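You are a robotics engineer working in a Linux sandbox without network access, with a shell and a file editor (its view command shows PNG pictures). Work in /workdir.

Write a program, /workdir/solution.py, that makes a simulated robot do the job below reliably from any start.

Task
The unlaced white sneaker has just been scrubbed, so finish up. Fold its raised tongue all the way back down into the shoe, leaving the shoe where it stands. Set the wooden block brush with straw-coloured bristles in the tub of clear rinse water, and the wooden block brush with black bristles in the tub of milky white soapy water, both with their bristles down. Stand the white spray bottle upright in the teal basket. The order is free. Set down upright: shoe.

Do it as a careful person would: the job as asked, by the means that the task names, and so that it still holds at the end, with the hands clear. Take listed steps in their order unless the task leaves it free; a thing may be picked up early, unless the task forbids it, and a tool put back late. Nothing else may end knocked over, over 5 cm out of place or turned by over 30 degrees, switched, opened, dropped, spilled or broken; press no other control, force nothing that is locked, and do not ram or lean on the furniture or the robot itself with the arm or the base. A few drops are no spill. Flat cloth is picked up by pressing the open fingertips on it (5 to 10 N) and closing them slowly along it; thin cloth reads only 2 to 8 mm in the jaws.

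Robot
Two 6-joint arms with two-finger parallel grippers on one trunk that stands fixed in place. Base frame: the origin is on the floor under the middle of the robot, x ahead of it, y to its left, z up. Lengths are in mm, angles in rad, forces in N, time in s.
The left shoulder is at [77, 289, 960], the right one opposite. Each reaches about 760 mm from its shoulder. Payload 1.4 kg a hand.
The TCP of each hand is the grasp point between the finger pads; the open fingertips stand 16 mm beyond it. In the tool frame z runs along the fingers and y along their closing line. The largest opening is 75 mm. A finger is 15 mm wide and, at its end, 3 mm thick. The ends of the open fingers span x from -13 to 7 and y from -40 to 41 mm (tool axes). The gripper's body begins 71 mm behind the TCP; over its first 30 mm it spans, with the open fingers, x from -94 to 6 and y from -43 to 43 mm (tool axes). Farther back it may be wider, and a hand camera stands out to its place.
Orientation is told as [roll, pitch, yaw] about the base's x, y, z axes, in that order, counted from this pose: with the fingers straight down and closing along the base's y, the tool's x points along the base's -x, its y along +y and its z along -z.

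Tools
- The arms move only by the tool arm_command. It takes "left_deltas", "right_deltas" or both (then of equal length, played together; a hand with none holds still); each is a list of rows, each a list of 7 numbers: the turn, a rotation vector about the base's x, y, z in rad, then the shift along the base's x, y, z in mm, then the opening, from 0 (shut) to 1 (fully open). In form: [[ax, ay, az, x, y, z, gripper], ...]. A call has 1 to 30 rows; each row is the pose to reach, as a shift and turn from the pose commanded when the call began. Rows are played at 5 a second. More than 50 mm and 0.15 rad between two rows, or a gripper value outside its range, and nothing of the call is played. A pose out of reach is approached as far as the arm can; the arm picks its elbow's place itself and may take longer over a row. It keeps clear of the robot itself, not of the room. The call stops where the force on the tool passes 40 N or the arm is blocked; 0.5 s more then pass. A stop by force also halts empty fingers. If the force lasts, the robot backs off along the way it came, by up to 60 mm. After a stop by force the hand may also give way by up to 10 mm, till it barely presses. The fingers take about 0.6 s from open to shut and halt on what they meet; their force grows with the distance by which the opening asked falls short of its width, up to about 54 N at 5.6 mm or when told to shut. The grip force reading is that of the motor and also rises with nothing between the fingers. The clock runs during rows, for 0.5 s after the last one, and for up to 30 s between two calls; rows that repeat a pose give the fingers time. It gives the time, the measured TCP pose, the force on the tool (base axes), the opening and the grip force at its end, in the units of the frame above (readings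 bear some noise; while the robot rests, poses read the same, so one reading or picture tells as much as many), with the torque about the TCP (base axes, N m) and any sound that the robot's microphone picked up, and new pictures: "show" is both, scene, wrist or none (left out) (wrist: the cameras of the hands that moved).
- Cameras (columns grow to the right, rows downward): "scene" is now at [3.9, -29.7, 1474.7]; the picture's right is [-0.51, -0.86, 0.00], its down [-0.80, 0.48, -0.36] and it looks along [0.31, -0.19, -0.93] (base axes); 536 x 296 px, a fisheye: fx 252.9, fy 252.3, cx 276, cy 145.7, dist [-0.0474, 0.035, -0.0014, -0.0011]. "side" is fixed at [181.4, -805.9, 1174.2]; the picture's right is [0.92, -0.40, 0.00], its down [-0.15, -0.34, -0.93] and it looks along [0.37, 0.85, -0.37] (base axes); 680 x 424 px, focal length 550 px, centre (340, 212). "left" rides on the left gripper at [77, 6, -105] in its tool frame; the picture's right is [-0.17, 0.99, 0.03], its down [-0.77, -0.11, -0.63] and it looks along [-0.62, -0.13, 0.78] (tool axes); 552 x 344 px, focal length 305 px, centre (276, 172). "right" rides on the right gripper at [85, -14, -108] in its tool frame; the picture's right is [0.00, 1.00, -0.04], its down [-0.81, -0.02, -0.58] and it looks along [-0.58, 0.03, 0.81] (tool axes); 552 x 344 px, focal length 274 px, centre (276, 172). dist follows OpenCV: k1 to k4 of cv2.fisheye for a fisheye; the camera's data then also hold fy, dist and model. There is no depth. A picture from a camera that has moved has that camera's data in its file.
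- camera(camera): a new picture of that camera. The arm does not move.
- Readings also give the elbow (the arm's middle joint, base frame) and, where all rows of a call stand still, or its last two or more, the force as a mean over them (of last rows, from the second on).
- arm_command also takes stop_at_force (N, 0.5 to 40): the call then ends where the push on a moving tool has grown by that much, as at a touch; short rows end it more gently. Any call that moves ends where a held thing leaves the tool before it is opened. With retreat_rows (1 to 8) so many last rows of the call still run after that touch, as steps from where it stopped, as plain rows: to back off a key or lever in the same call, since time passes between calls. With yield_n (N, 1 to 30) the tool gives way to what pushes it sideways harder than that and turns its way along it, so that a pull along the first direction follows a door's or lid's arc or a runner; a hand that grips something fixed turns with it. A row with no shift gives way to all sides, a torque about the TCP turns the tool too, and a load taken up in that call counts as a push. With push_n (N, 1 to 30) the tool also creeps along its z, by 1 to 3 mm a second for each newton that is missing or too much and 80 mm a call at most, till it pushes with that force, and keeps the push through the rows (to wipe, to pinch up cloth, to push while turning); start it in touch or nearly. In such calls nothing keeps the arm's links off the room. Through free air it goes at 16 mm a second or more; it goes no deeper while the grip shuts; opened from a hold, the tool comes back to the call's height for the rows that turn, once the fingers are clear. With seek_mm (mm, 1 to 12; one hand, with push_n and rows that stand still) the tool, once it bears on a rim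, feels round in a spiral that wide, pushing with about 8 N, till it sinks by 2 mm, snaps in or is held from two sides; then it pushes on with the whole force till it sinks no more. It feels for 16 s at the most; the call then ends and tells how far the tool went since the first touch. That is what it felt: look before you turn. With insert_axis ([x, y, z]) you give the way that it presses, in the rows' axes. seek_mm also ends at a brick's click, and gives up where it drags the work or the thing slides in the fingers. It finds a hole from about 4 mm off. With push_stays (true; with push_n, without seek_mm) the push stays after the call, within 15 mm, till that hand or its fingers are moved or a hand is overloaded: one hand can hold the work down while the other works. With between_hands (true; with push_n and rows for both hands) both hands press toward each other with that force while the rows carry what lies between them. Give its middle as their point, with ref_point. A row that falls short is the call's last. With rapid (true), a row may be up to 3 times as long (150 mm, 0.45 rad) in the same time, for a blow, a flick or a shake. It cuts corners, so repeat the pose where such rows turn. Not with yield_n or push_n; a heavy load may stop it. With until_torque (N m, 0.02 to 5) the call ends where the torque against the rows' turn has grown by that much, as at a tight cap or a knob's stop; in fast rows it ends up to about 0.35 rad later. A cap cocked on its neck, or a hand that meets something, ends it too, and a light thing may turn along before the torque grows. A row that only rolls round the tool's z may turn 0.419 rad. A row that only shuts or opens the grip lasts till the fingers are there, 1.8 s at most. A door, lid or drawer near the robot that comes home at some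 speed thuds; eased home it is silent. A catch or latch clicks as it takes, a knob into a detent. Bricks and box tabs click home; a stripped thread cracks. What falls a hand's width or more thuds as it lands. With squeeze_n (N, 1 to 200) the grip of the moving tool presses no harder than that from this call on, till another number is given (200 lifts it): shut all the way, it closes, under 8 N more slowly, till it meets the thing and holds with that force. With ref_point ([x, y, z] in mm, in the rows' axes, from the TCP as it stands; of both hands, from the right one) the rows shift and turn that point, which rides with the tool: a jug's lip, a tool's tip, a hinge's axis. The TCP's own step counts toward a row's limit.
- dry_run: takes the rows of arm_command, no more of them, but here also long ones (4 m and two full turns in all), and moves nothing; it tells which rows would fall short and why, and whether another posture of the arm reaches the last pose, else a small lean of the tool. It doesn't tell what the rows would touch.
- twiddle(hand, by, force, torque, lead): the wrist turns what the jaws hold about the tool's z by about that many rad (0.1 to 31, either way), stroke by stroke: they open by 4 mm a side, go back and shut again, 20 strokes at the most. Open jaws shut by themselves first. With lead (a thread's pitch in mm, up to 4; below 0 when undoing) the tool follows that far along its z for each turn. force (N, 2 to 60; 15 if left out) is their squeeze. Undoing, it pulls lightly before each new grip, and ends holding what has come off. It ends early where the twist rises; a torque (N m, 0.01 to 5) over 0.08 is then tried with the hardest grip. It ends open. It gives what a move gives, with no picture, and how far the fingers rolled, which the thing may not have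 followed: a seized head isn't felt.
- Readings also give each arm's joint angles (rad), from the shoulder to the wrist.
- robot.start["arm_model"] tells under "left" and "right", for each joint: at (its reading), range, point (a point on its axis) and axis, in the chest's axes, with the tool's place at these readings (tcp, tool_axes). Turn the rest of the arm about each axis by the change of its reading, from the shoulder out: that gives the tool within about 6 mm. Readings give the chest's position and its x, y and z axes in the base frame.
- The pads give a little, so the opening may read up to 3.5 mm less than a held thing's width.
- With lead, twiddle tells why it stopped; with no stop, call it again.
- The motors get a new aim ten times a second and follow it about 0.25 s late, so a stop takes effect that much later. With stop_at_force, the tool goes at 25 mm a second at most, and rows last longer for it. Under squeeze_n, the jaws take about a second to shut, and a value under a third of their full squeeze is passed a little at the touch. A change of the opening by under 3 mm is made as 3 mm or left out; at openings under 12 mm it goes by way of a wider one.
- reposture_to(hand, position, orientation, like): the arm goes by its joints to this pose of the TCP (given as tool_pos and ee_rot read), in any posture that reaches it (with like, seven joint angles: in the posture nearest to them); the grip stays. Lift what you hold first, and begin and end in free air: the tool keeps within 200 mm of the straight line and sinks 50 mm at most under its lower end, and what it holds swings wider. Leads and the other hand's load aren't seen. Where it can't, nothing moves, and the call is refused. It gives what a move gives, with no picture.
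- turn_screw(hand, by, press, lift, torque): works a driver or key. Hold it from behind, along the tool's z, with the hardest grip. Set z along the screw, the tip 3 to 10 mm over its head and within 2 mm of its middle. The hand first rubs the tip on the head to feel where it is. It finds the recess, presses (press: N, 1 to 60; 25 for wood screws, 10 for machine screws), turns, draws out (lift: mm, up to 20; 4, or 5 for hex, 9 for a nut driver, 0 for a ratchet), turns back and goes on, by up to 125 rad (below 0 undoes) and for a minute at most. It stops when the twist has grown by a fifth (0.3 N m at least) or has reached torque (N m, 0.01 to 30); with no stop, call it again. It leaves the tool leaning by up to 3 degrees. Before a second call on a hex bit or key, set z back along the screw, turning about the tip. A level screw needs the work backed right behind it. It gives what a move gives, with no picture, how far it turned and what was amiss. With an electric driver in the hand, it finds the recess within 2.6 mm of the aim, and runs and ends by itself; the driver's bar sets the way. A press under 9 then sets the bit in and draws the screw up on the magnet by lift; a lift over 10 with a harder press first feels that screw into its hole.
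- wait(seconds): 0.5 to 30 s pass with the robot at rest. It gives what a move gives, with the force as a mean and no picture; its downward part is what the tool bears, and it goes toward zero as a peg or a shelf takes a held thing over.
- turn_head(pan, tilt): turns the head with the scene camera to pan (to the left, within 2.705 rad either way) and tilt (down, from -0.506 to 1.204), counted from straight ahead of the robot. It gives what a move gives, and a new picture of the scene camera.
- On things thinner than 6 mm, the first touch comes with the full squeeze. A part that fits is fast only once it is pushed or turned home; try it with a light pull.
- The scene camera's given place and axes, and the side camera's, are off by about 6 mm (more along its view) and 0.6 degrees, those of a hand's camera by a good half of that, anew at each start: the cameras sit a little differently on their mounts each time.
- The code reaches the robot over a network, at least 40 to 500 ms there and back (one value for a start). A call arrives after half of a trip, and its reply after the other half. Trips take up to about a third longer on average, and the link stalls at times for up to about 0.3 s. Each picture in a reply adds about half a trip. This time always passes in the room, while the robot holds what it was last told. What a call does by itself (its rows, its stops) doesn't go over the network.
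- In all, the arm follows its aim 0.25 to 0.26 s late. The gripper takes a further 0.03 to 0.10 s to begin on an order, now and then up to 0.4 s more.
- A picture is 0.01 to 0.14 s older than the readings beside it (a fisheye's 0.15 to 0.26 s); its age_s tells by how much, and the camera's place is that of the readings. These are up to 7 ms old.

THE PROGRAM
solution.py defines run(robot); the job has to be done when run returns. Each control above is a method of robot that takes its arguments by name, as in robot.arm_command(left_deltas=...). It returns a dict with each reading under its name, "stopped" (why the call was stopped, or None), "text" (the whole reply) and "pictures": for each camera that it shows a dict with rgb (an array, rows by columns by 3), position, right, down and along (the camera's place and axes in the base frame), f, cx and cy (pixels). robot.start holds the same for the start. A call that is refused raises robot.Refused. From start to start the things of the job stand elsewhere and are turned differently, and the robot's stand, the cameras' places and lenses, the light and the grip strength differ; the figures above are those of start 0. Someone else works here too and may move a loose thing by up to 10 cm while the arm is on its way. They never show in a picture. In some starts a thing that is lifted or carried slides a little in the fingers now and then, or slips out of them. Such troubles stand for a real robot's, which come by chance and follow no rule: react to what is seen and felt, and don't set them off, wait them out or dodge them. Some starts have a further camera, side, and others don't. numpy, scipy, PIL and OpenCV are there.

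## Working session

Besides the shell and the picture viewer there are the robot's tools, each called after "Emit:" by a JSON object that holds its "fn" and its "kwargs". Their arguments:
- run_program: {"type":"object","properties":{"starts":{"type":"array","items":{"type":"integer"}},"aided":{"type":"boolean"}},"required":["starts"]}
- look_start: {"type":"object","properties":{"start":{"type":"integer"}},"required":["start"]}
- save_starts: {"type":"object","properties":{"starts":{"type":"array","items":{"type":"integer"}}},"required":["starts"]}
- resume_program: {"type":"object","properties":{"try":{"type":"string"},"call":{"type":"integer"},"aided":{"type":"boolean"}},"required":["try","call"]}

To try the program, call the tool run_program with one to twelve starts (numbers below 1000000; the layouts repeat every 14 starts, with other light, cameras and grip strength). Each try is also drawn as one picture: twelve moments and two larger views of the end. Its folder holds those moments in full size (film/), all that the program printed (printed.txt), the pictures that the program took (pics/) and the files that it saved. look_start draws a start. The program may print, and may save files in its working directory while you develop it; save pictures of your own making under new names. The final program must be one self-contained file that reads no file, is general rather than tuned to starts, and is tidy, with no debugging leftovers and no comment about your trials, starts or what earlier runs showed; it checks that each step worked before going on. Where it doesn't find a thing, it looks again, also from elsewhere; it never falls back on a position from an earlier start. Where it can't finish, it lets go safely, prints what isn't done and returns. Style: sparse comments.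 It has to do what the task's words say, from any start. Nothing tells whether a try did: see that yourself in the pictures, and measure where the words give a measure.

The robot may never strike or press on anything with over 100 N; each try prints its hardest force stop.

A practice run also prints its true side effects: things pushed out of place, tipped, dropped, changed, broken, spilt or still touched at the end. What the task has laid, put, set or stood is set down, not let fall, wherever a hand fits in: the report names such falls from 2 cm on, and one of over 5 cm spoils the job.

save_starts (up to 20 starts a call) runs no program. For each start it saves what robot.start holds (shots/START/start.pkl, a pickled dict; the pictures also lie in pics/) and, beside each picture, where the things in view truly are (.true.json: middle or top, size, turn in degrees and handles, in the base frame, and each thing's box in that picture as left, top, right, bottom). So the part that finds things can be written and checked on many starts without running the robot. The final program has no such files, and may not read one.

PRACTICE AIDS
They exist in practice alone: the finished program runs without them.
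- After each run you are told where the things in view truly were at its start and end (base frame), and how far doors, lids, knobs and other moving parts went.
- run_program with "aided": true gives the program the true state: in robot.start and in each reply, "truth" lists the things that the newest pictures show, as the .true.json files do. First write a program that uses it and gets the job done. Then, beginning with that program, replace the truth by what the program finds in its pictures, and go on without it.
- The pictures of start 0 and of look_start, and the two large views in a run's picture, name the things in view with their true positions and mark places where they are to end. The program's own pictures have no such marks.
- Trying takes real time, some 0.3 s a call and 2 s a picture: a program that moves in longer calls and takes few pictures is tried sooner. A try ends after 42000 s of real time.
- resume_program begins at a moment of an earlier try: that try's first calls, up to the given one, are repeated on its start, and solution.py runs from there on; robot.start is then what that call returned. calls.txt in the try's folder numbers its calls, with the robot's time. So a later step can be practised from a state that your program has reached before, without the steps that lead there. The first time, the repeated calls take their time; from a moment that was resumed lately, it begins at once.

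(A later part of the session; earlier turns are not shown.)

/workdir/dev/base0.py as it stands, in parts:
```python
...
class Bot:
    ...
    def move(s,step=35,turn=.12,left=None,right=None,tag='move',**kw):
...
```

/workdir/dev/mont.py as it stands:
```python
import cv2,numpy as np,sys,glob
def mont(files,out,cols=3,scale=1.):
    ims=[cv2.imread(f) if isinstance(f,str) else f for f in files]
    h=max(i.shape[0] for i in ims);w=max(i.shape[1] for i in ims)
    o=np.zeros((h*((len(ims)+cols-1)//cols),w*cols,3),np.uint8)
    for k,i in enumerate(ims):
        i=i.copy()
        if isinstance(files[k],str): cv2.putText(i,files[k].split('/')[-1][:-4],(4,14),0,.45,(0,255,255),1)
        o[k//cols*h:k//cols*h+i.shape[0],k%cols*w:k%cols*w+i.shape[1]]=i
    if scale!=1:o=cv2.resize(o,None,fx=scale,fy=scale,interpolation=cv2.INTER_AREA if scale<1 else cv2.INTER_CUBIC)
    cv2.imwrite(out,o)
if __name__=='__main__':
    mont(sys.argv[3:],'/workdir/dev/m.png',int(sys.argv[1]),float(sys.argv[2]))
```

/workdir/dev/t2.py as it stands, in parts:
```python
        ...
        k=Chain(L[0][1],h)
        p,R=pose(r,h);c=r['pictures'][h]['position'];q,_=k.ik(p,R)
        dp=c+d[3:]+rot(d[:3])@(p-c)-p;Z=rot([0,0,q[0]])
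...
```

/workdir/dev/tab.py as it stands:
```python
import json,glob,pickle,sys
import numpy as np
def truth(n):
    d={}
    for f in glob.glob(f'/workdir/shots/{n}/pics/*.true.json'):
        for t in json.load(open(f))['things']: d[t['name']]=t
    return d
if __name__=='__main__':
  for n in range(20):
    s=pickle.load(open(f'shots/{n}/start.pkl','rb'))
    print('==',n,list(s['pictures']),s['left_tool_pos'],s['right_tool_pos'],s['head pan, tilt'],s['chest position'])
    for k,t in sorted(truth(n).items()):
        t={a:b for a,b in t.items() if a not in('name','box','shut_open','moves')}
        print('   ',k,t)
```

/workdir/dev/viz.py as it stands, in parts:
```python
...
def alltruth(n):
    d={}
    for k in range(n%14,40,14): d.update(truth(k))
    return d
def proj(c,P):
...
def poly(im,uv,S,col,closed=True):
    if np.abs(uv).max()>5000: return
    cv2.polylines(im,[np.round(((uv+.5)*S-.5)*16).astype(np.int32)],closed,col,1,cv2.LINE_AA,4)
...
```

View /workdir/dev/m.png

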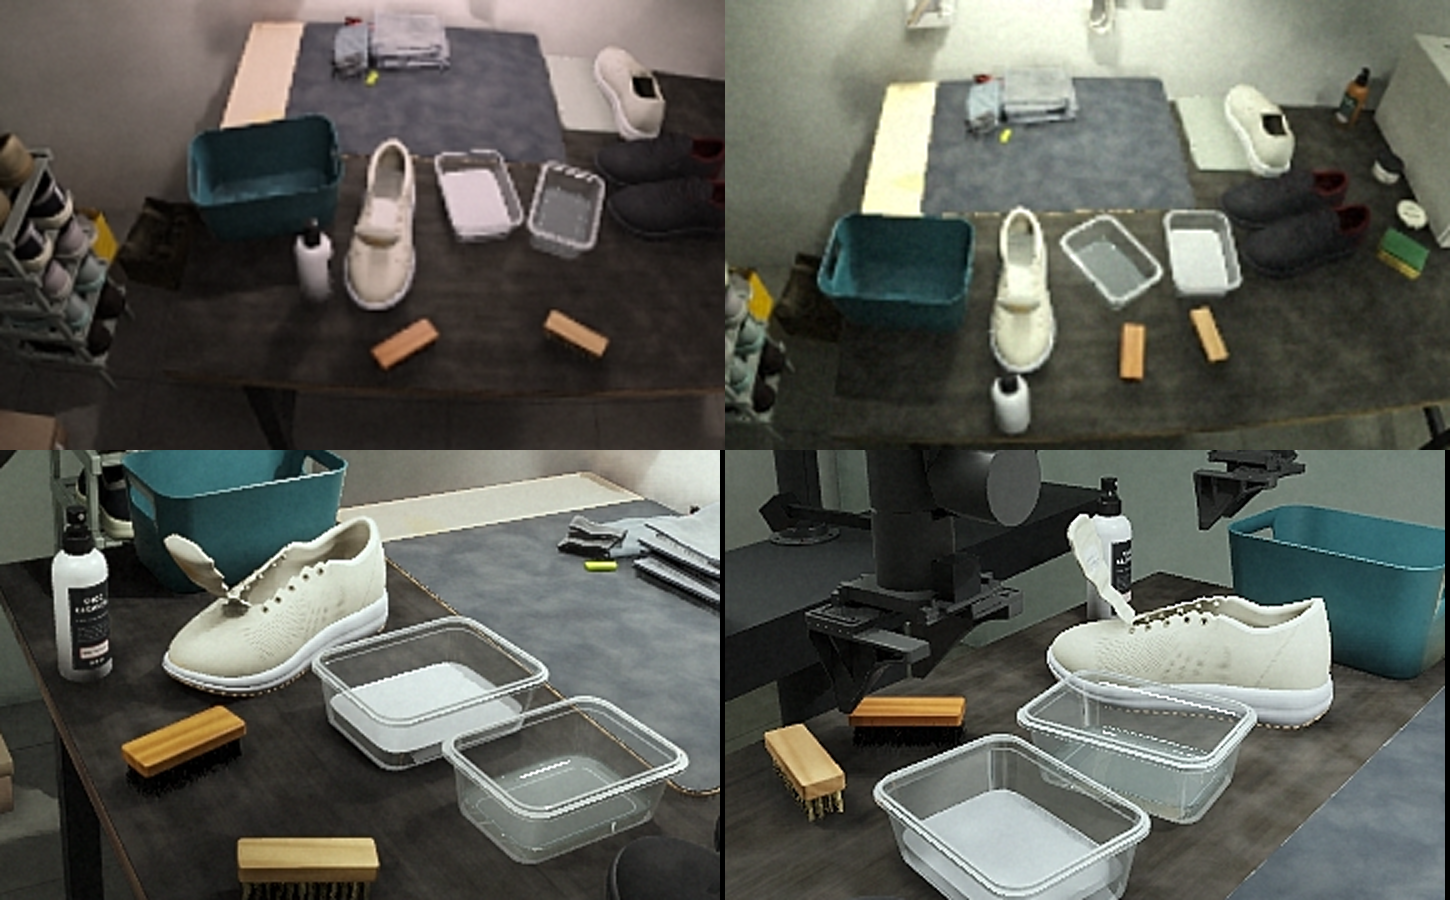

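```bash
cd /workdir; mkdir -p src; cat > src/a_core.py <<'E'
"""Finish cleaning a sneaker: bottle into the basket, tongue down, brushes into their tubs."""
from dataclasses import dataclass, replace
from functools import cached_property
from itertools import product

import cv2
import numpy as np
from scipy.ndimage import map_coordinates
from scipy.spatial.transform import Rotation

SIDES = {"left": 1, "right": -1}
OPENING = 75.0
DOWN = np.diag([-1.0, 1.0, -1.0])
UP = np.array([0.0, 0.0, 1.0])
DEG = np.pi / 180
norm = np.linalg.norm


class Trouble(Exception):
    """A step did not work out."""


# ---------------------------------------------------------------- geometry

def rot(vector):
    return cv2.Rodrigues(np.asarray(vector, float))[0]


def rotvec(matrix):
    return Rotation.from_matrix(matrix).as_rotvec()


def heading(yaw):
    return np.array([np.cos(yaw), np.sin(yaw), 0.0])


def wrap(angle, period=2 * np.pi):
    return (angle + period / 2) % period - period / 2


def aim(yaw, tilt, roll=0.0):
    """Tool axes with the fingers leaning by tilt from straight down toward yaw."""
    return rot([0, 0, yaw]) @ rot([roll, 0, 0]) @ rot([0, -tilt, 0]) @ DOWN


def read_pose(reply, side):
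    turn = Rotation.from_euler("xyz", reply[side + "_ee_rot"]).as_matrix()
    return np.array(reply[side + "_tool_pos"], float), turn @ DOWN


class Chain:
    """Kinematics of one arm in the angles azimuth, shoulder, elbow, wrist, side, twist."""

    def __init__(self, start, side):
        model = start["arm_model"][side]
        chest, origin = np.array(start["chest axes"]).T, np.array(start["chest position"])
        points = np.array(model["point"]) @ chest.T + origin
        tcp, axes = chest @ model["tcp"] + origin, chest @ np.array(model["tool_axes"]).T
        wrist = points[6] + axes[:, 2] * ((points[5] - points[6]) @ axes[:, 2])
        outward = np.cross(chest @ model["axis"][1], UP)
        self.base = np.r_[points[0, :2], points[1, 2]]
        self.offset = axes.T @ (wrist - tcp)
        flat = (np.array([points[1], points[3], points[4], wrist]) - self.base) @ (outward + 1j * UP)
        self.root, self.lengths = flat[0], abs(np.diff(flat))
        bends = np.diff(np.r_[0, np.angle(np.diff(flat))]) + np.array(model["at"])[[1, 3, 4]]
        ranges = np.array(model["range"])
        self.low = np.r_[-2.0, bends - ranges[[1, 3, 4], 1], -1.4, ranges[6, 0]]
        self.high = np.r_[2.0, bends - ranges[[1, 3, 4], 0], 1.4, ranges[6, 1]]

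    def joints(self, q):
        flat = self.root + np.r_[0, np.cumsum(self.lengths * np.exp(1j * np.cumsum(q[1:4])))]
        return self.base + np.outer(flat.real, heading(q[0])) + np.outer(flat.imag, UP)

    def forward(self, q):
        axes = aim(q[0], q[1:4].sum() + np.pi / 2) @ rot([-q[4], 0, 0]) @ rot([0, 0, -q[5]])
        return self.joints(q)[-1] - axes @ self.offset, axes

    def inverse(self, point, axes):
        """Joint angles, and the room left to the limits (about in mm; below 0: out of reach)."""
        x, y, z = point + axes @ self.offset - self.base
        azimuth = np.arctan2(y, x)
        local = rot([0, 0, -azimuth]) @ axes @ DOWN
        pitch = -np.arctan2(local[0, 2], local[2, 2]) - np.pi / 2
        span = complex(np.hypot(x, y), z) - self.root - self.lengths[2] * np.exp(1j * pitch)
        a, b = self.lengths[:2]
        elbow = -np.arccos(np.clip((abs(span) ** 2 - a * a - b * b) / (2 * a * b), -1, 1))
        shoulder = np.angle(span) - np.angle(a + b * np.exp(1j * elbow))
        q = np.array([azimuth, shoulder, elbow, pitch - shoulder - elbow,
                      -np.arcsin(np.clip(local[1, 2], -1, 1)), np.arctan2(local[1, 0], local[1, 1])])
        return q, min(150 * (q - self.low).min(), 150 * (self.high - q).min(), a + b - abs(span))

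    def error_modes(self, point, axes):
        """Turns and shifts of the tool (6 x 12) that typical joint errors cause in this pose."""
        q, _ = self.inverse(point, axes)
        pitch = heading(q[0] + np.pi / 2)
        side = np.cross(pitch, axes[:, 2])
        side /= norm(side)
        modes = np.zeros((6, 12))
        modes[:3, :4] = np.c_[UP, pitch, side, axes[:, 2]] * np.array([0.6, 2.5, 2.5, 3.0]) * DEG
        levers = point - np.vstack([self.base, self.joints(q)])
        modes[3:, 4:9] = np.cross([UP, pitch, pitch, pitch, side], levers).T * 0.4 * DEG
        modes[3:, 9:] = 1.5 * axes
        return modes


E
cat > src/b_view.py <<'E'
# ---------------------------------------------------------------- pictures

def hand_solids(width):
    """Corners of the two fingers and of the gripper's body, in the tool frame."""
    finger = np.array([(7, 0, 16), (7, 3, 16), (-13, 0, 16), (-13, 3, 16), (7, 0, -71),
                       (7, 24, -71), (7, 22, -48), (-94, 0, -71), (-94, 24, -71)], float)
    finger[:, 1] += width / 2
    return [finger, finger * [1, -1, 1], np.array(list(product((7, -94), (-60, 60), (-64, -90))))]


class View:
    """A picture with its camera's pose, which calibration may correct."""

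    def __init__(self, picture, side=None, tool=None):
        self.picture, self.side, self.tool = picture, side, tool
        self.rgb = np.asarray(picture["rgb"], np.float32)
        self.given_axes = np.array([picture[key] for key in ("right", "down", "along")], float).T
        self.given_origin = np.array(picture["position"], float)
        self.axes, self.origin = self.given_axes, self.given_origin
        self.error = np.zeros(6)
        self.clear = np.ones(self.rgb.shape[:2], np.uint8)

    def correct(self, error):
        self.error = error
        self.axes, self.origin = rot(error[:3]) @ self.given_axes, self.given_origin + error[3:]

    def project(self, points):
        lens, local = self.picture, (points - self.origin) @ self.axes
        if lens.get("model") == "fisheye":
            radius = np.maximum(norm(local[..., :2], axis=-1), 1e-9)
            angle = np.arctan2(radius, local[..., 2])
            gain = angle * np.polyval(np.r_[lens["dist"][::-1], 1], angle ** 2) / radius
        else:
            gain = 1 / np.maximum(local[..., 2], 1)
        focal = [lens["f"], lens.get("fy", lens["f"])]
        return local[..., :2] * gain[..., None] * focal + [lens["cx"] - 0.5, lens["cy"] - 0.5]

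    def sample(self, image, points, outside=0.0):
        """The image's values at an array (rows x columns x 3) of points in the room."""
        pixels = self.project(points).astype(np.float32)
        return cv2.remap(image, pixels, None, cv2.INTER_LINEAR, borderValue=(outside,) * 3)

    def silhouette(self, solids, margin=0):
        mask = np.zeros(self.clear.shape, np.uint8)
        for solid in solids:
            ahead = solid[(solid - self.origin) @ self.axes[:, 2] > 15]
            if len(ahead) > 2:
                hull = cv2.convexHull(np.round(self.project(ahead)).astype(np.int32))
                cv2.fillConvexPoly(mask, hull, 1)
                if margin:
                    cv2.polylines(mask, [hull], True, 1, 2 * margin)
        return mask > 0


def table_grid(centre, half, cell, height):
    xs, ys = (np.arange(-h, h + cell / 2, cell) + c for c, h in zip(centre, np.broadcast_to(half, 2)))
    return np.stack(np.meshgrid(xs, ys, [height], indexing="ij"), -1)[:, :, 0]


class Calibration:
    """Finds the table's height and the arms' reading errors by matching the table's grain."""

    VIEW_NOISE = np.r_[[0.2 * DEG] * 3, [1.3] * 3]
    SLOTS = {"left": slice(1, 19), "right": slice(19, 37)}

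    def __init__(self, chains):
        self.chains = chains
        self.views, self.links = [], []
        self.state = np.zeros(37)
        self.state[0] = chains["left"].base[2] - 230
        self.mount = {side: (np.zeros(3), 3.0) for side in SIDES}

    @property
    def table(self):
        return self.state[0]

    def tool_error(self, side, point, axes):
        return self.chains[side].error_modes(point, axes) @ self.state[self.SLOTS[side]][:12]

    def true_pose(self, side, point, axes):
        error = self.tool_error(side, point, axes)
        return point + error[3:], rot(error[:3]) @ axes

    def reading_for(self, side, point, axes):
        pose = point, axes
        for _ in range(2):
            error = self.tool_error(side, *pose)
            pose = point - error[3:], rot(-error[:3]) @ axes
        return pose

    def camera_modes(self, view):
        """The camera's error as a linear function of the arm's state: matrix and constant."""
        point, axes = view.tool
        shift, spread = self.mount[view.side]
        modes = np.c_[self.chains[view.side].error_modes(point, axes), np.zeros((6, 6))]
        modes[3:] += np.cross(modes[:3].T, view.given_origin - point).T
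        modes[:3, 12:15], modes[3:, 15:] = 0.3 * DEG * axes, spread * axes
        return modes, np.r_[0, 0, 0, axes @ shift]

    def features(self, view):
        """Features of the picture as laid flat on the table: rays (camera axes) and descriptors."""
        cell = 1.5
        grid = table_grid((580, -100), (400, 600), cell, self.table)
        grey = view.sample(np.log(view.rgb.mean(2) + 10), grid)
        near = norm(grid - view.origin, axis=-1) < 2.4 * (view.origin[2] - self.table)
        seen = (view.sample(view.clear, grid) * near).astype(np.float32)
        fine, coarse = (cv2.GaussianBlur(grey * seen, (0, 0), s) / (cv2.GaussianBlur(seen, (0, 0), s) + 1e-3)
                        for s in (0.8, 12))
        image = (128 + 120 * np.tanh(4 * (fine - coarse) * seen)).astype(np.uint8)
        sift = cv2.SIFT_create(2000, contrastThreshold=0.01)
        found = sift.detect(image, cv2.erode(seen, np.ones((9, 9))).astype(np.uint8))
        upright = list({k.pt: cv2.KeyPoint(*k.pt, k.size, 0, 0, k.octave) for k in found}.values())
        if len(upright) < 12:
            return None
        keys, descriptors = sift.compute(image, upright)
        points = grid[0, 0] + np.array([(k.pt[1], k.pt[0], 0) for k in keys]) * cell
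        return (points - view.origin) @ view.axes, descriptors

    def on_table(self, view, rays):
        rays = rays @ view.axes.T
        return view.origin + rays * (self.table - view.origin[2]) / rays[:, 2:]

    def match(self, one, other, gate):
        a, b = (self.on_table(view, view.features[0])[:, :2] for view in (one, other))
        close = (abs((a @ [1, 1j])[:, None] - b @ [1, 1j]) < gate).astype(np.uint8)
        pairs = cv2.BFMatcher().knnMatch(one.features[1], other.features[1], 2, close)
        pairs = np.array([(p[0].queryIdx, p[0].trainIdx) for p in pairs
                          if len(p) == 2 and p[0].distance < 0.72 * p[1].distance])
        if len(pairs) < 12:
            return
        _, flat = cv2.findHomography(a[pairs[:, 0]], b[pairs[:, 1]], cv2.RANSAC, 2.5)
        if flat is not None and flat.sum() >= 12:
            pairs = pairs[flat.ravel() > 0]
            pairs = pairs[::1 + len(pairs) // 80]
            self.links.append((self.views.index(one), self.views.index(other),
                               one.features[0][pairs[:, 0]], other.features[0][pairs[:, 1]]))

    def add(self, views, gate=20):
        for view in views:
            modes, constant = self.camera_modes(view)
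            view.correct(modes @ self.state[self.SLOTS[view.side]] + constant)
            view.features = self.features(view)
            earlier = [other for other in self.views if other.features]
            self.views.append(view)
            if view.features:
                for other in sorted(earlier, key=lambda v: norm(v.origin - view.origin))[:9]:
                    self.match(view, other, gate)
        self.solve(gate)

    def begin(self, views):
        for gate in (130, 25):
            self.views, self.links = [], []
            self.add(views, gate)

    def link_terms(self, i, j, rays_i, rays_j):
        """Mismatch of matched points, as an angle in 1/400 rad, and its slope (table, two views)."""
        views = self.views[i], self.views[j]
        hits = [self.on_table(view, rays) for view, rays in zip(views, (rays_i, rays_j))]
        gap = (hits[0] - hits[1])[:, :2]
        height = (views[0].origin[2] + views[1].origin[2]) / 2 - self.table
        blocks = []
        for view, hit, sign in zip(views, hits, (1, -1)):
            ray = hit - view.origin
            shift = sign * (np.eye(2, 3) - (ray[:, :2] / ray[:, 2:])[:, :, None] * UP)
            blocks += [np.cross(ray[:, None], shift), shift - gap[:, :, None] * UP / (2 * height)]
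        slope = np.concatenate([-(blocks[1] + blocks[3])[:, :, 2:]] + blocks, 2)
        return gap * 400 / height, slope * 400 / height

    def solve(self, gate):
        count = len(self.state)
        prior = np.zeros((6 * len(self.views), count + 6 * len(self.views)))
        constants = []
        for i, view in enumerate(self.views):
            modes, constant = self.camera_modes(view)
            prior[6 * i:6 * i + 6, self.SLOTS[view.side]] = -modes
            constants.append(constant)
        prior[:, count:] = np.eye(len(prior))
        noise = np.tile(self.VIEW_NOISE, len(self.views))
        prior, constants = prior / noise[:, None], np.hstack(constants) / noise
        damping = np.r_[0, np.ones(count - 1), np.zeros(len(prior))]
        for tolerance in np.r_[np.geomspace(gate / 3, 1.2, 10), 1.2, 1.2]:
            values = np.hstack([self.state] + [view.error for view in self.views])
            normal = prior.T @ prior + np.diag(damping + 1e-4)
            pull = prior.T @ (prior @ values - constants) + damping * values
            for i, j, *rays in self.links:
                gap, slope = self.link_terms(i, j, *rays)
                weight = 0.5 / (1 + (gap ** 2).sum(1) / tolerance ** 2)
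                weighted = (slope * weight[:, None, None]).reshape(-1, 13)
                slots = np.r_[0, count + 6 * i + np.arange(6), count + 6 * j + np.arange(6)]
                normal[np.ix_(slots, slots)] += weighted.T @ slope.reshape(-1, 13)
                pull[slots] += weighted.T @ gap.ravel()
            values -= np.linalg.solve(normal, pull)
            self.state = values[:count]
            for view, error in zip(self.views, values[count:].reshape(-1, 6)):
                view.correct(error)


E
cat > src/d_robot.py <<'E'
# ---------------------------------------------------------------- the robot

class Body:
    """Moves the arms in calibrated poses and takes pictures."""

    def __init__(self, robot):
        self.robot, self.reply = robot, robot.start
        self.chains = {side: Chain(robot.start, side) for side in SIDES}
        self.calibration = Calibration(self.chains)
        self.opening = {side: min(self.width(side), OPENING) for side in SIDES}

    def pose(self, side):
        return self.calibration.true_pose(side, *read_pose(self.reply, side))

    def width(self, side):
        return self.reply[side + "_gripper_width"]

    def force(self, side):
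        return np.array(self.reply[side + "_ft_force"], float)

    def solve(self, side, point, axes):
        return self.chains[side].inverse(*self.calibration.reading_for(side, point, axes))

    def swing(self, side, start, goal, count=16):
        """Poses from start to goal with all joints turning evenly."""
        first, last = self.solve(side, *start)[0], self.solve(side, *goal)[0]
        return [self.calibration.true_pose(side, *self.chains[side].forward(q))
                for q in np.linspace(first, last, count + 1)[1:]]

    def command(self, side, rows, **options):
        rows = [[*map(float, row), float(self.opening[side] / OPENING)] for row in rows]
        self.reply = self.robot.arm_command(**{side + "_deltas": rows}, **options)

    def follow(self, side, poses, speed=170, **options):
        """Goes through the poses at an even pace (mm/s); tells whether nothing stopped the arm."""
        poses = [read_pose(self.reply, side)] + [self.calibration.reading_for(side, *p) for p in poses]
        legs = [(b[0] - a[0], rotvec(b[1] @ a[1].T)) for a, b in zip(poses, poses[1:])]
        marks = np.r_[0, np.cumsum([max(norm(shift), 280 * norm(turn), 1e-6) for shift, turn in legs])]
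        count = int(np.ceil(marks[-1] * 5 / speed))
        steps = np.r_[0.4, np.ones(count - 1), 0.45, 0.15] if count > 1 else np.ones(1)
        path = poses[:1]
        for place in np.interp(np.cumsum(steps) / count * marks[-1], marks, np.arange(len(marks))):
            leg = min(int(place), len(legs) - 1)
            (point, axes), (shift, turn) = poses[leg], legs[leg]
            path.append((point + shift * (place - leg), rot(turn * (place - leg)) @ axes))
        path.append(path[-1])
        for first in range(0, len(path) - 1, 30):
            point, axes = path[first]
            self.command(side, [np.r_[rotvec(b @ axes.T), a - point] for a, b in path[first + 1:first + 31]],
                         **options)
            if self.reply["stopped"]:
                return False
        return True

    def settle(self, side, point, axes, within=1.5):
        """Takes out what the soft joints have left of a move."""
        for _ in range(4):
            now, turned = self.pose(side)
            if norm(now - point) < within and norm(rotvec(axes @ turned.T)) < within * 0.6 * DEG:
                break
            self.follow(side, [(point, axes)], 80)

    def jaws(self, side, opening, **options):
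        self.opening[side] = np.clip(opening, 0, OPENING)
        self.command(side, np.zeros((3, 6)), **options)

    def arm_solids(self, side):
        point, axes = read_pose(self.reply, side)
        chain = self.chains[side]
        joints = np.vstack([chain.joints(chain.inverse(point, axes)[0]), point + axes @ [-44, 0, -110]])
        ball = np.vstack([np.eye(3), -np.eye(3), 0.6 * np.array(list(product((-1, 1), repeat=3)))])
        links = [np.vstack([a + 58 * ball, b + 58 * ball]) for a, b in zip(joints, joints[1:])]
        camera = np.vstack([joints[-1] + 25 * ball, point + axes @ [90, 0, -115] + 32 * ball])
        return links + [camera] + [point + solid @ axes.T for solid in hand_solids(self.width(side))]

    def hand_view(self, side):
        point, axes = read_pose(self.reply, side)
        view = View(self.robot.camera(camera=side)["pictures"][side], side, (point, axes))
        view.clear[view.silhouette([point + s @ axes.T for s in hand_solids(self.width(side))], 13)] = 0
        for other in SIDES.keys() - {side}:
            view.clear[view.silhouette(self.arm_solids(other), 15)] = 0
        return view

    def head_view(self, pan=0.0, tilt=0.95):
        self.reply = self.robot.turn_head(pan=pan, tilt=tilt)
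        view = View(self.reply["pictures"]["scene"])
        view.clear[view.silhouette([s for side in SIDES for s in self.arm_solids(side)], 2)] = 0
        return view


E
cat > dev/harness.py <<'E'

# ---- development harness
import pickle, time, traceback, zlib
np.set_printoptions(precision=1,suppress=True,linewidth=220)
_LOG=[]
def dbg(*a):
    open('dbg.txt','a').write(' '.join(('%.2f'%x if isinstance(x,(float,np.floating)) else str(x)) for x in a)+'\n')
class Recorder:
    def __init__(s,robot):
        s._r=robot;s.start=robot.start;s.Refused=robot.Refused;_LOG.append(('start',{},robot.start));s.truth={}
        s._t(robot.start)
    def _t(s,r):
        for t in r.get('truth') or []: s.truth[t['name']]=t
    def __getattr__(s,name):
        f=getattr(s._r,name)
        def call(**kw):
            r=f(**kw);_LOG.append((name,kw,r));s._t(r)
            if name=='arm_command':
                for h in('left','right'):
                    if h+'_deltas' in kw:
                        extra=[l[:200] for l in r['text'].split('\n') if not l.startswith(('left_','right_','chest','head','clock')) and 'joints allow' not in l]
                        dbg('   #%d'%(len(_LOG)-1),h[0],len(kw[h+'_deltas']),'d',np.array(kw[h+'_deltas'][-1][3:6]),'at',np.array(r[h+'_tool_pos']),'F',np.array(r[h+'_ft_force']),'w',r[h+'_gripper_width'],r[h+'_grip_force'],*extra)
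            else: dbg('   #%d'%(len(_LOG)-1),name,*kw.values())
            return r
        return call
_run=run
def run(robot):
    t=time.process_time()
    try: _run(Recorder(robot))
    except Exception:
        dbg(traceback.format_exc()); raise
    finally:
        dbg('cpu',time.process_time()-t)
        pickle.dump(_LOG,open('log.pkl','wb'))
E
cat > dev/t3.py <<'E'
exec(''.join(open('/workdir/src/'+f).read() for f in['a_core.py','b_view.py','d_robot.py']))
import pickle,time
np.set_printoptions(precision=1,suppress=True,linewidth=200)
for n in [0,1,5,9]:
    L=pickle.load(open(f'../runs/004_start{n}/log.pkl','rb'));D,sd=pickle.load(open(f'ba{n}.pkl','rb'))
    z=min(t['foot_top_z'][0] for t in L[0][1]['truth'] if 'foot_top_z' in t)
    V=[(h,r) for t,r in L if t=='shot' for h in r['pictures']]
    ch={h:Chain(L[0][1],h) for h in SIDES}
    q,m=ch['right'].inverse(*read_pose(V[0][1],'right')); assert norm(ch['right'].forward(q)[0]-V[0][1]['right_tool_pos'])<.01
    for sel in ([0,1,2,3,4,20,21,22,23],[5,6,7,8,9,24,25,26,27],[5,6,7,8,9,24,25,26,27,13,16,19]):
        vs=[]
        for i in sel:
            h,r=V[i];p,R=read_pose(r,h);v=View(r['pictures'][h],h,(p,R));v.clear[v.silhouette([p+s@R.T for s in hand_solids(75)],13)]=0;vs.append(v)
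        c=Calibration(ch);t=time.time();c.begin(vs)
        E=np.array([v.error for v in vs])-D[sel]
        print(n,'z err %.1f'%(c.table-z),len(c.links),'t %.1f'%(time.time()-t),'rot',np.degrees(E[:,:3]).mean(0),np.degrees(E[:,:3]).std(0),'pos',E[:,3:].mean(0),E[:,3:].std(0),'mount',c.state[16:19]*3,c.state[34:]*3)
E
cd dev; python3 t3.py; df -h /workdir | tail -1
```

```text
0 z err 6.0 36 t 4.4 rot [-0.1  0.1 -0.1] [0.1 0.2 0. ] pos [ 3.3 -0.4  5.4] [1.1 1.5 1.1] mount [ 1.  -3.5 -2.7] [-0.6  1.2 -2.2]
0 z err -0.5 33 t 4.8 rot [-0.1  0.4 -0.1] [0.1 0.1 0.1] pos [ 1.2  0.1 -0.1] [0.5 0.6 1.6] mount [ 2.2 -3.1 -1.4] [-0.7  0.9 -0.1]
0 z err 2.2 59 t 5.8 rot [-0.1  0.3  0.2] [0.1 0.1 0. ] pos [ 2.7 -0.2 -0.3] [1.  1.8 1.6] mount [ 1.9 -2.5 -1.1] [-1.8  0.1 -1. ]
1 z err -1.7 30 t 4.2 rot [-0.1  0.4 -0.5] [0.1 0.1 0. ] pos [-7.   2.5 12.1] [2.3 7.6 1.3] mount [ 0.4 -3.4  0.4] [ 1.8  2.3 -1.6]
1 z err 0.0 36 t 4.2 rot [-0.1  0.5 -0.3] [0.  0.1 0. ] pos [-4.2  3.6 13.1] [1.8 6.9 1.9] mount [-0.4 -2.5 -0.7] [ 1.5  2.7 -1.4]
1 z err -2.9 53 t 5.6 rot [-0.   0.5 -0.4] [0.  0.1 0.1] pos [-6.4  1.3 10.4] [3.6 7.5 2.2] mount [ 0.6 -2.7 -0.1] [ 2.   3.6 -3.1]
5 z err 0.2 27 t 4.3 rot [-0.3  0.1  0.2] [0.5 0.1 0.2] pos [-6.8  1.9 11.7] [1.3 9.3 4.3] mount [-1.5 -1.4 -0.8] [ 0.3  0.7 -1.9]
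5 z err -0.0 32 t 4.4 rot [-0.2 -0.1  0.3] [0.3 0.2 0.1] pos [-5.7  3.9  9. ] [2.9 6.1 3.4] mount [-0.7 -1.8 -0.9] [-0.9  1.4 -0. ]
5 z err -3.2 43 t 5.6 rot [-0.2 -0.1  0.2] [0.3 0.2 0.2] pos [-6.1  2.1  5.7] [2.4 5.6 3.1] mount [-0.9 -2.  -0.1] [-0.1  1.5  0.3]
9 z err -0.1 33 t 4.6 rot [-0.4  0.8 -0.6] [1.  0.2 0.1] pos [ 2.2  4.  -0.6] [2.7 6.  1.7] mount [ 1.6 -0.3 -1. ] [-0.2  2.4 -2. ]
9 z err -1.0 28 t 4.6 rot [-0.2  0.3 -0.7] [0.2 0.1 0.1] pos [ 2.8  1.4 -2.9] [2.8 2.9 1.7] mount [ 0.5  0.7 -0.6] [ 0.1  1.9 -1.2]
9 z err -1.0 50 t 6.2 rot [-0.1  0.5 -0.7] [0.1 0.2 0.1] pos [ 2.4  1.5 -2.3] [2.6 2.5 1.3] mount [ 0.6  0.8 -0.9] [ 0.3  2.2 -2.2]
/dev/vda        252G  1.8G   80G   3% /
```

```bash
cd /workdir/dev; cat > t4.py <<'E'
from viz import *
from base0 import pose
from mont import mont
import json,glob
np.set_printoptions(precision=3,suppress=True,linewidth=200)
rows={}
for n in range(14):
    T=alltruth(n);sh=T['unlaced white sneaker'];z=sh['foot_top_z'][0];s=z/730
    for k,t in T.items():
        if 'foot_top_z' in t: rows.setdefault(k,[]).append(np.array(t['size'])/s)
    t=T['sneaker tongue'];a=np.radians(sh['yaw']);u=np.array([np.cos(a),np.sin(a),0]);L=sh['size'][0]
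    d=np.array(t['pivot'])-sh['centre'];h=np.array(t['handles'][0])-t['pivot'];c=np.array(t['centre'])-t['pivot']
    rows.setdefault('tongue piv u,v,z  len elev',[]).append([d@u/L,np.cross(u,d)[2]/L,(t['pivot'][2]-z)/L,np.linalg.norm(h)/L,np.degrees(np.arctan2(h[2],-h@u))-t['now'],np.linalg.norm(c)/L,np.degrees(np.arctan2(c[2],-c@u))-t['now']])
    rows.setdefault('bottle total',[]).append([(T['shoe cleaner spray button']['handles'][0][2]-z)/s,(T['shoe cleaner spray top']['foot_top_z'][0]-z)/s])
    tr={tuple(t['centre'][:2]) for k in range(n,40,14) for f in glob.glob(f'../shots/{k}/pics/*.true.json') for t in json.load(open(f))['things'] if t['name']=='black trainer'}
    print(n,tr,T['rinse box']['top'][:2],T['suds box']['top'][:2],T['pale shoe brush']['centre'][:2])
for k,v in rows.items(): print(k,len(v),np.mean(v,0),np.min(v,0),np.max(v,0))
ims=[]
for n,h in [(0,'right'),(4,'right'),(8,'right')]:
    s=pickle.load(open(f'../shots/{n}/start.pkl','rb'));c=s['pictures']['side'];p,R=pose(s,h);k=s['pictures'][h]
    im=cv2.resize(np.clip(c['rgb'][...,::-1]*2.,0,255).astype(np.uint8),None,fx=2,fy=2)
    poly(im,proj(c,[k['position'],k['position']+20*k['along']]),2,(0,0,255))
    for y in(-37,37): poly(im,proj(c,p+np.array([(7,y,16),(-13,y,16),(-94,y,-71),(7,y,-71)])@R.T),2,(0,255,0))
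    x,y=(proj(c,p+R@[0,0,-70])[0]*2).astype(int)
    ims.append(im[max(0,y-200):y+200,max(0,x-280):x+220])
mont(ims,'m.png',3)
E
python3 t4.py
```

```text
0 set() [632.0, -304.0] [662.0, -164.0] [418.0, -286.0]
1 set() [666.0, -242.0] [651.0, -104.0] [463.0, -235.0]
2 {(726.0, -534.0)} [707.0, -296.0] [697.0, -138.0] [514.0, -273.0]
3 {(532.0, -564.0), (651.0, -567.0)} [548.0, -170.0] [538.0, -330.0] [329.0, -333.0]
4 set() [678.0, -139.0] [685.0, -7.0] [500.0, -203.0]
5 {(621.0, -455.0)} [580.0, -112.0] [597.0, -261.0] [452.0, -252.0]
6 set() [670.0, -88.0] [667.0, -224.0] [513.0, -282.0]
7 {(808.0, -371.0), (703.0, -404.0)} [668.0, -174.0] [636.0, -9.0] [436.0, -289.0]
8 {(527.0, -526.0), (640.0, -518.0)} [505.0, -133.0] [552.0, -303.0] [400.0, -294.0]
9 {(627.0, -486.0), (745.0, -470.0)} [623.0, -254.0] [622.0, -98.0] [383.0, -231.0]
10 {(611.0, -438.0)} [529.0, -230.0] [597.0, -90.0] [357.0, -251.0]
11 {(656.0, -436.0), (767.0, -421.0)} [599.0, -61.0] [613.0, -212.0] [376.0, -313.0]
12 set() [598.0, -244.0] [626.0, -99.0] [378.0, -358.0]
13 {(705.0, -436.0), (812.0, -417.0)} [684.0, -206.0] [656.0, -62.0] [498.0, -181.0]
pale shoe brush 14 [101.712  32.93   35.774] [94.61  30.103 32.988] [108.983  35.701  38.52 ]
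black bristle brush 14 [98.561 35.783 33.85 ] [92.156 33.135 31.178] [103.885  37.922  35.84 ]
shoe cleaner bottle 14 [ 49.152  49.152 138.5  ] [ 48.351  48.351 137.053] [ 49.748  49.748 140.101]
shoe cleaner spray top 14 [27.211 26.992 21.569] [26.642 26.526 20.939] [27.673 27.673 22.121]
unlaced white sneaker 14 [270.804 104.29  105.217] [267.445 102.79  103.742] [273.615 105.339 106.392]
teal basket 14 [232.848 156.037 120.79 ] [222.712 150.771 114.211] [248.6   160.656 126.407]
soapy water box 13 [117.961 169.972  58.604] [109.661 158.041  54.831] [123.62  178.444  61.81 ]
rinse water box 14 [107.48  166.275  62.22 ] [ 99.985 153.741  57.986] [115.56  178.507  66.705]
tongue piv u,v,z  len elev 14 [ 0.194  0.001  0.26   0.401 27.916  0.252 23.686] [ 0.192 -0.001  0.257  0.399 27.583  0.25  23.043] [ 0.196  0.004  0.263  0.402 28.272  0.256 24.112]
bottle total 14 [166.724 126.012] [164.654 124.681] [168.711 127.615]
black trainer 9 [264.836 101.949 104.746] [261.734 100.887 103.742] [267.561 103.232 105.756]
```

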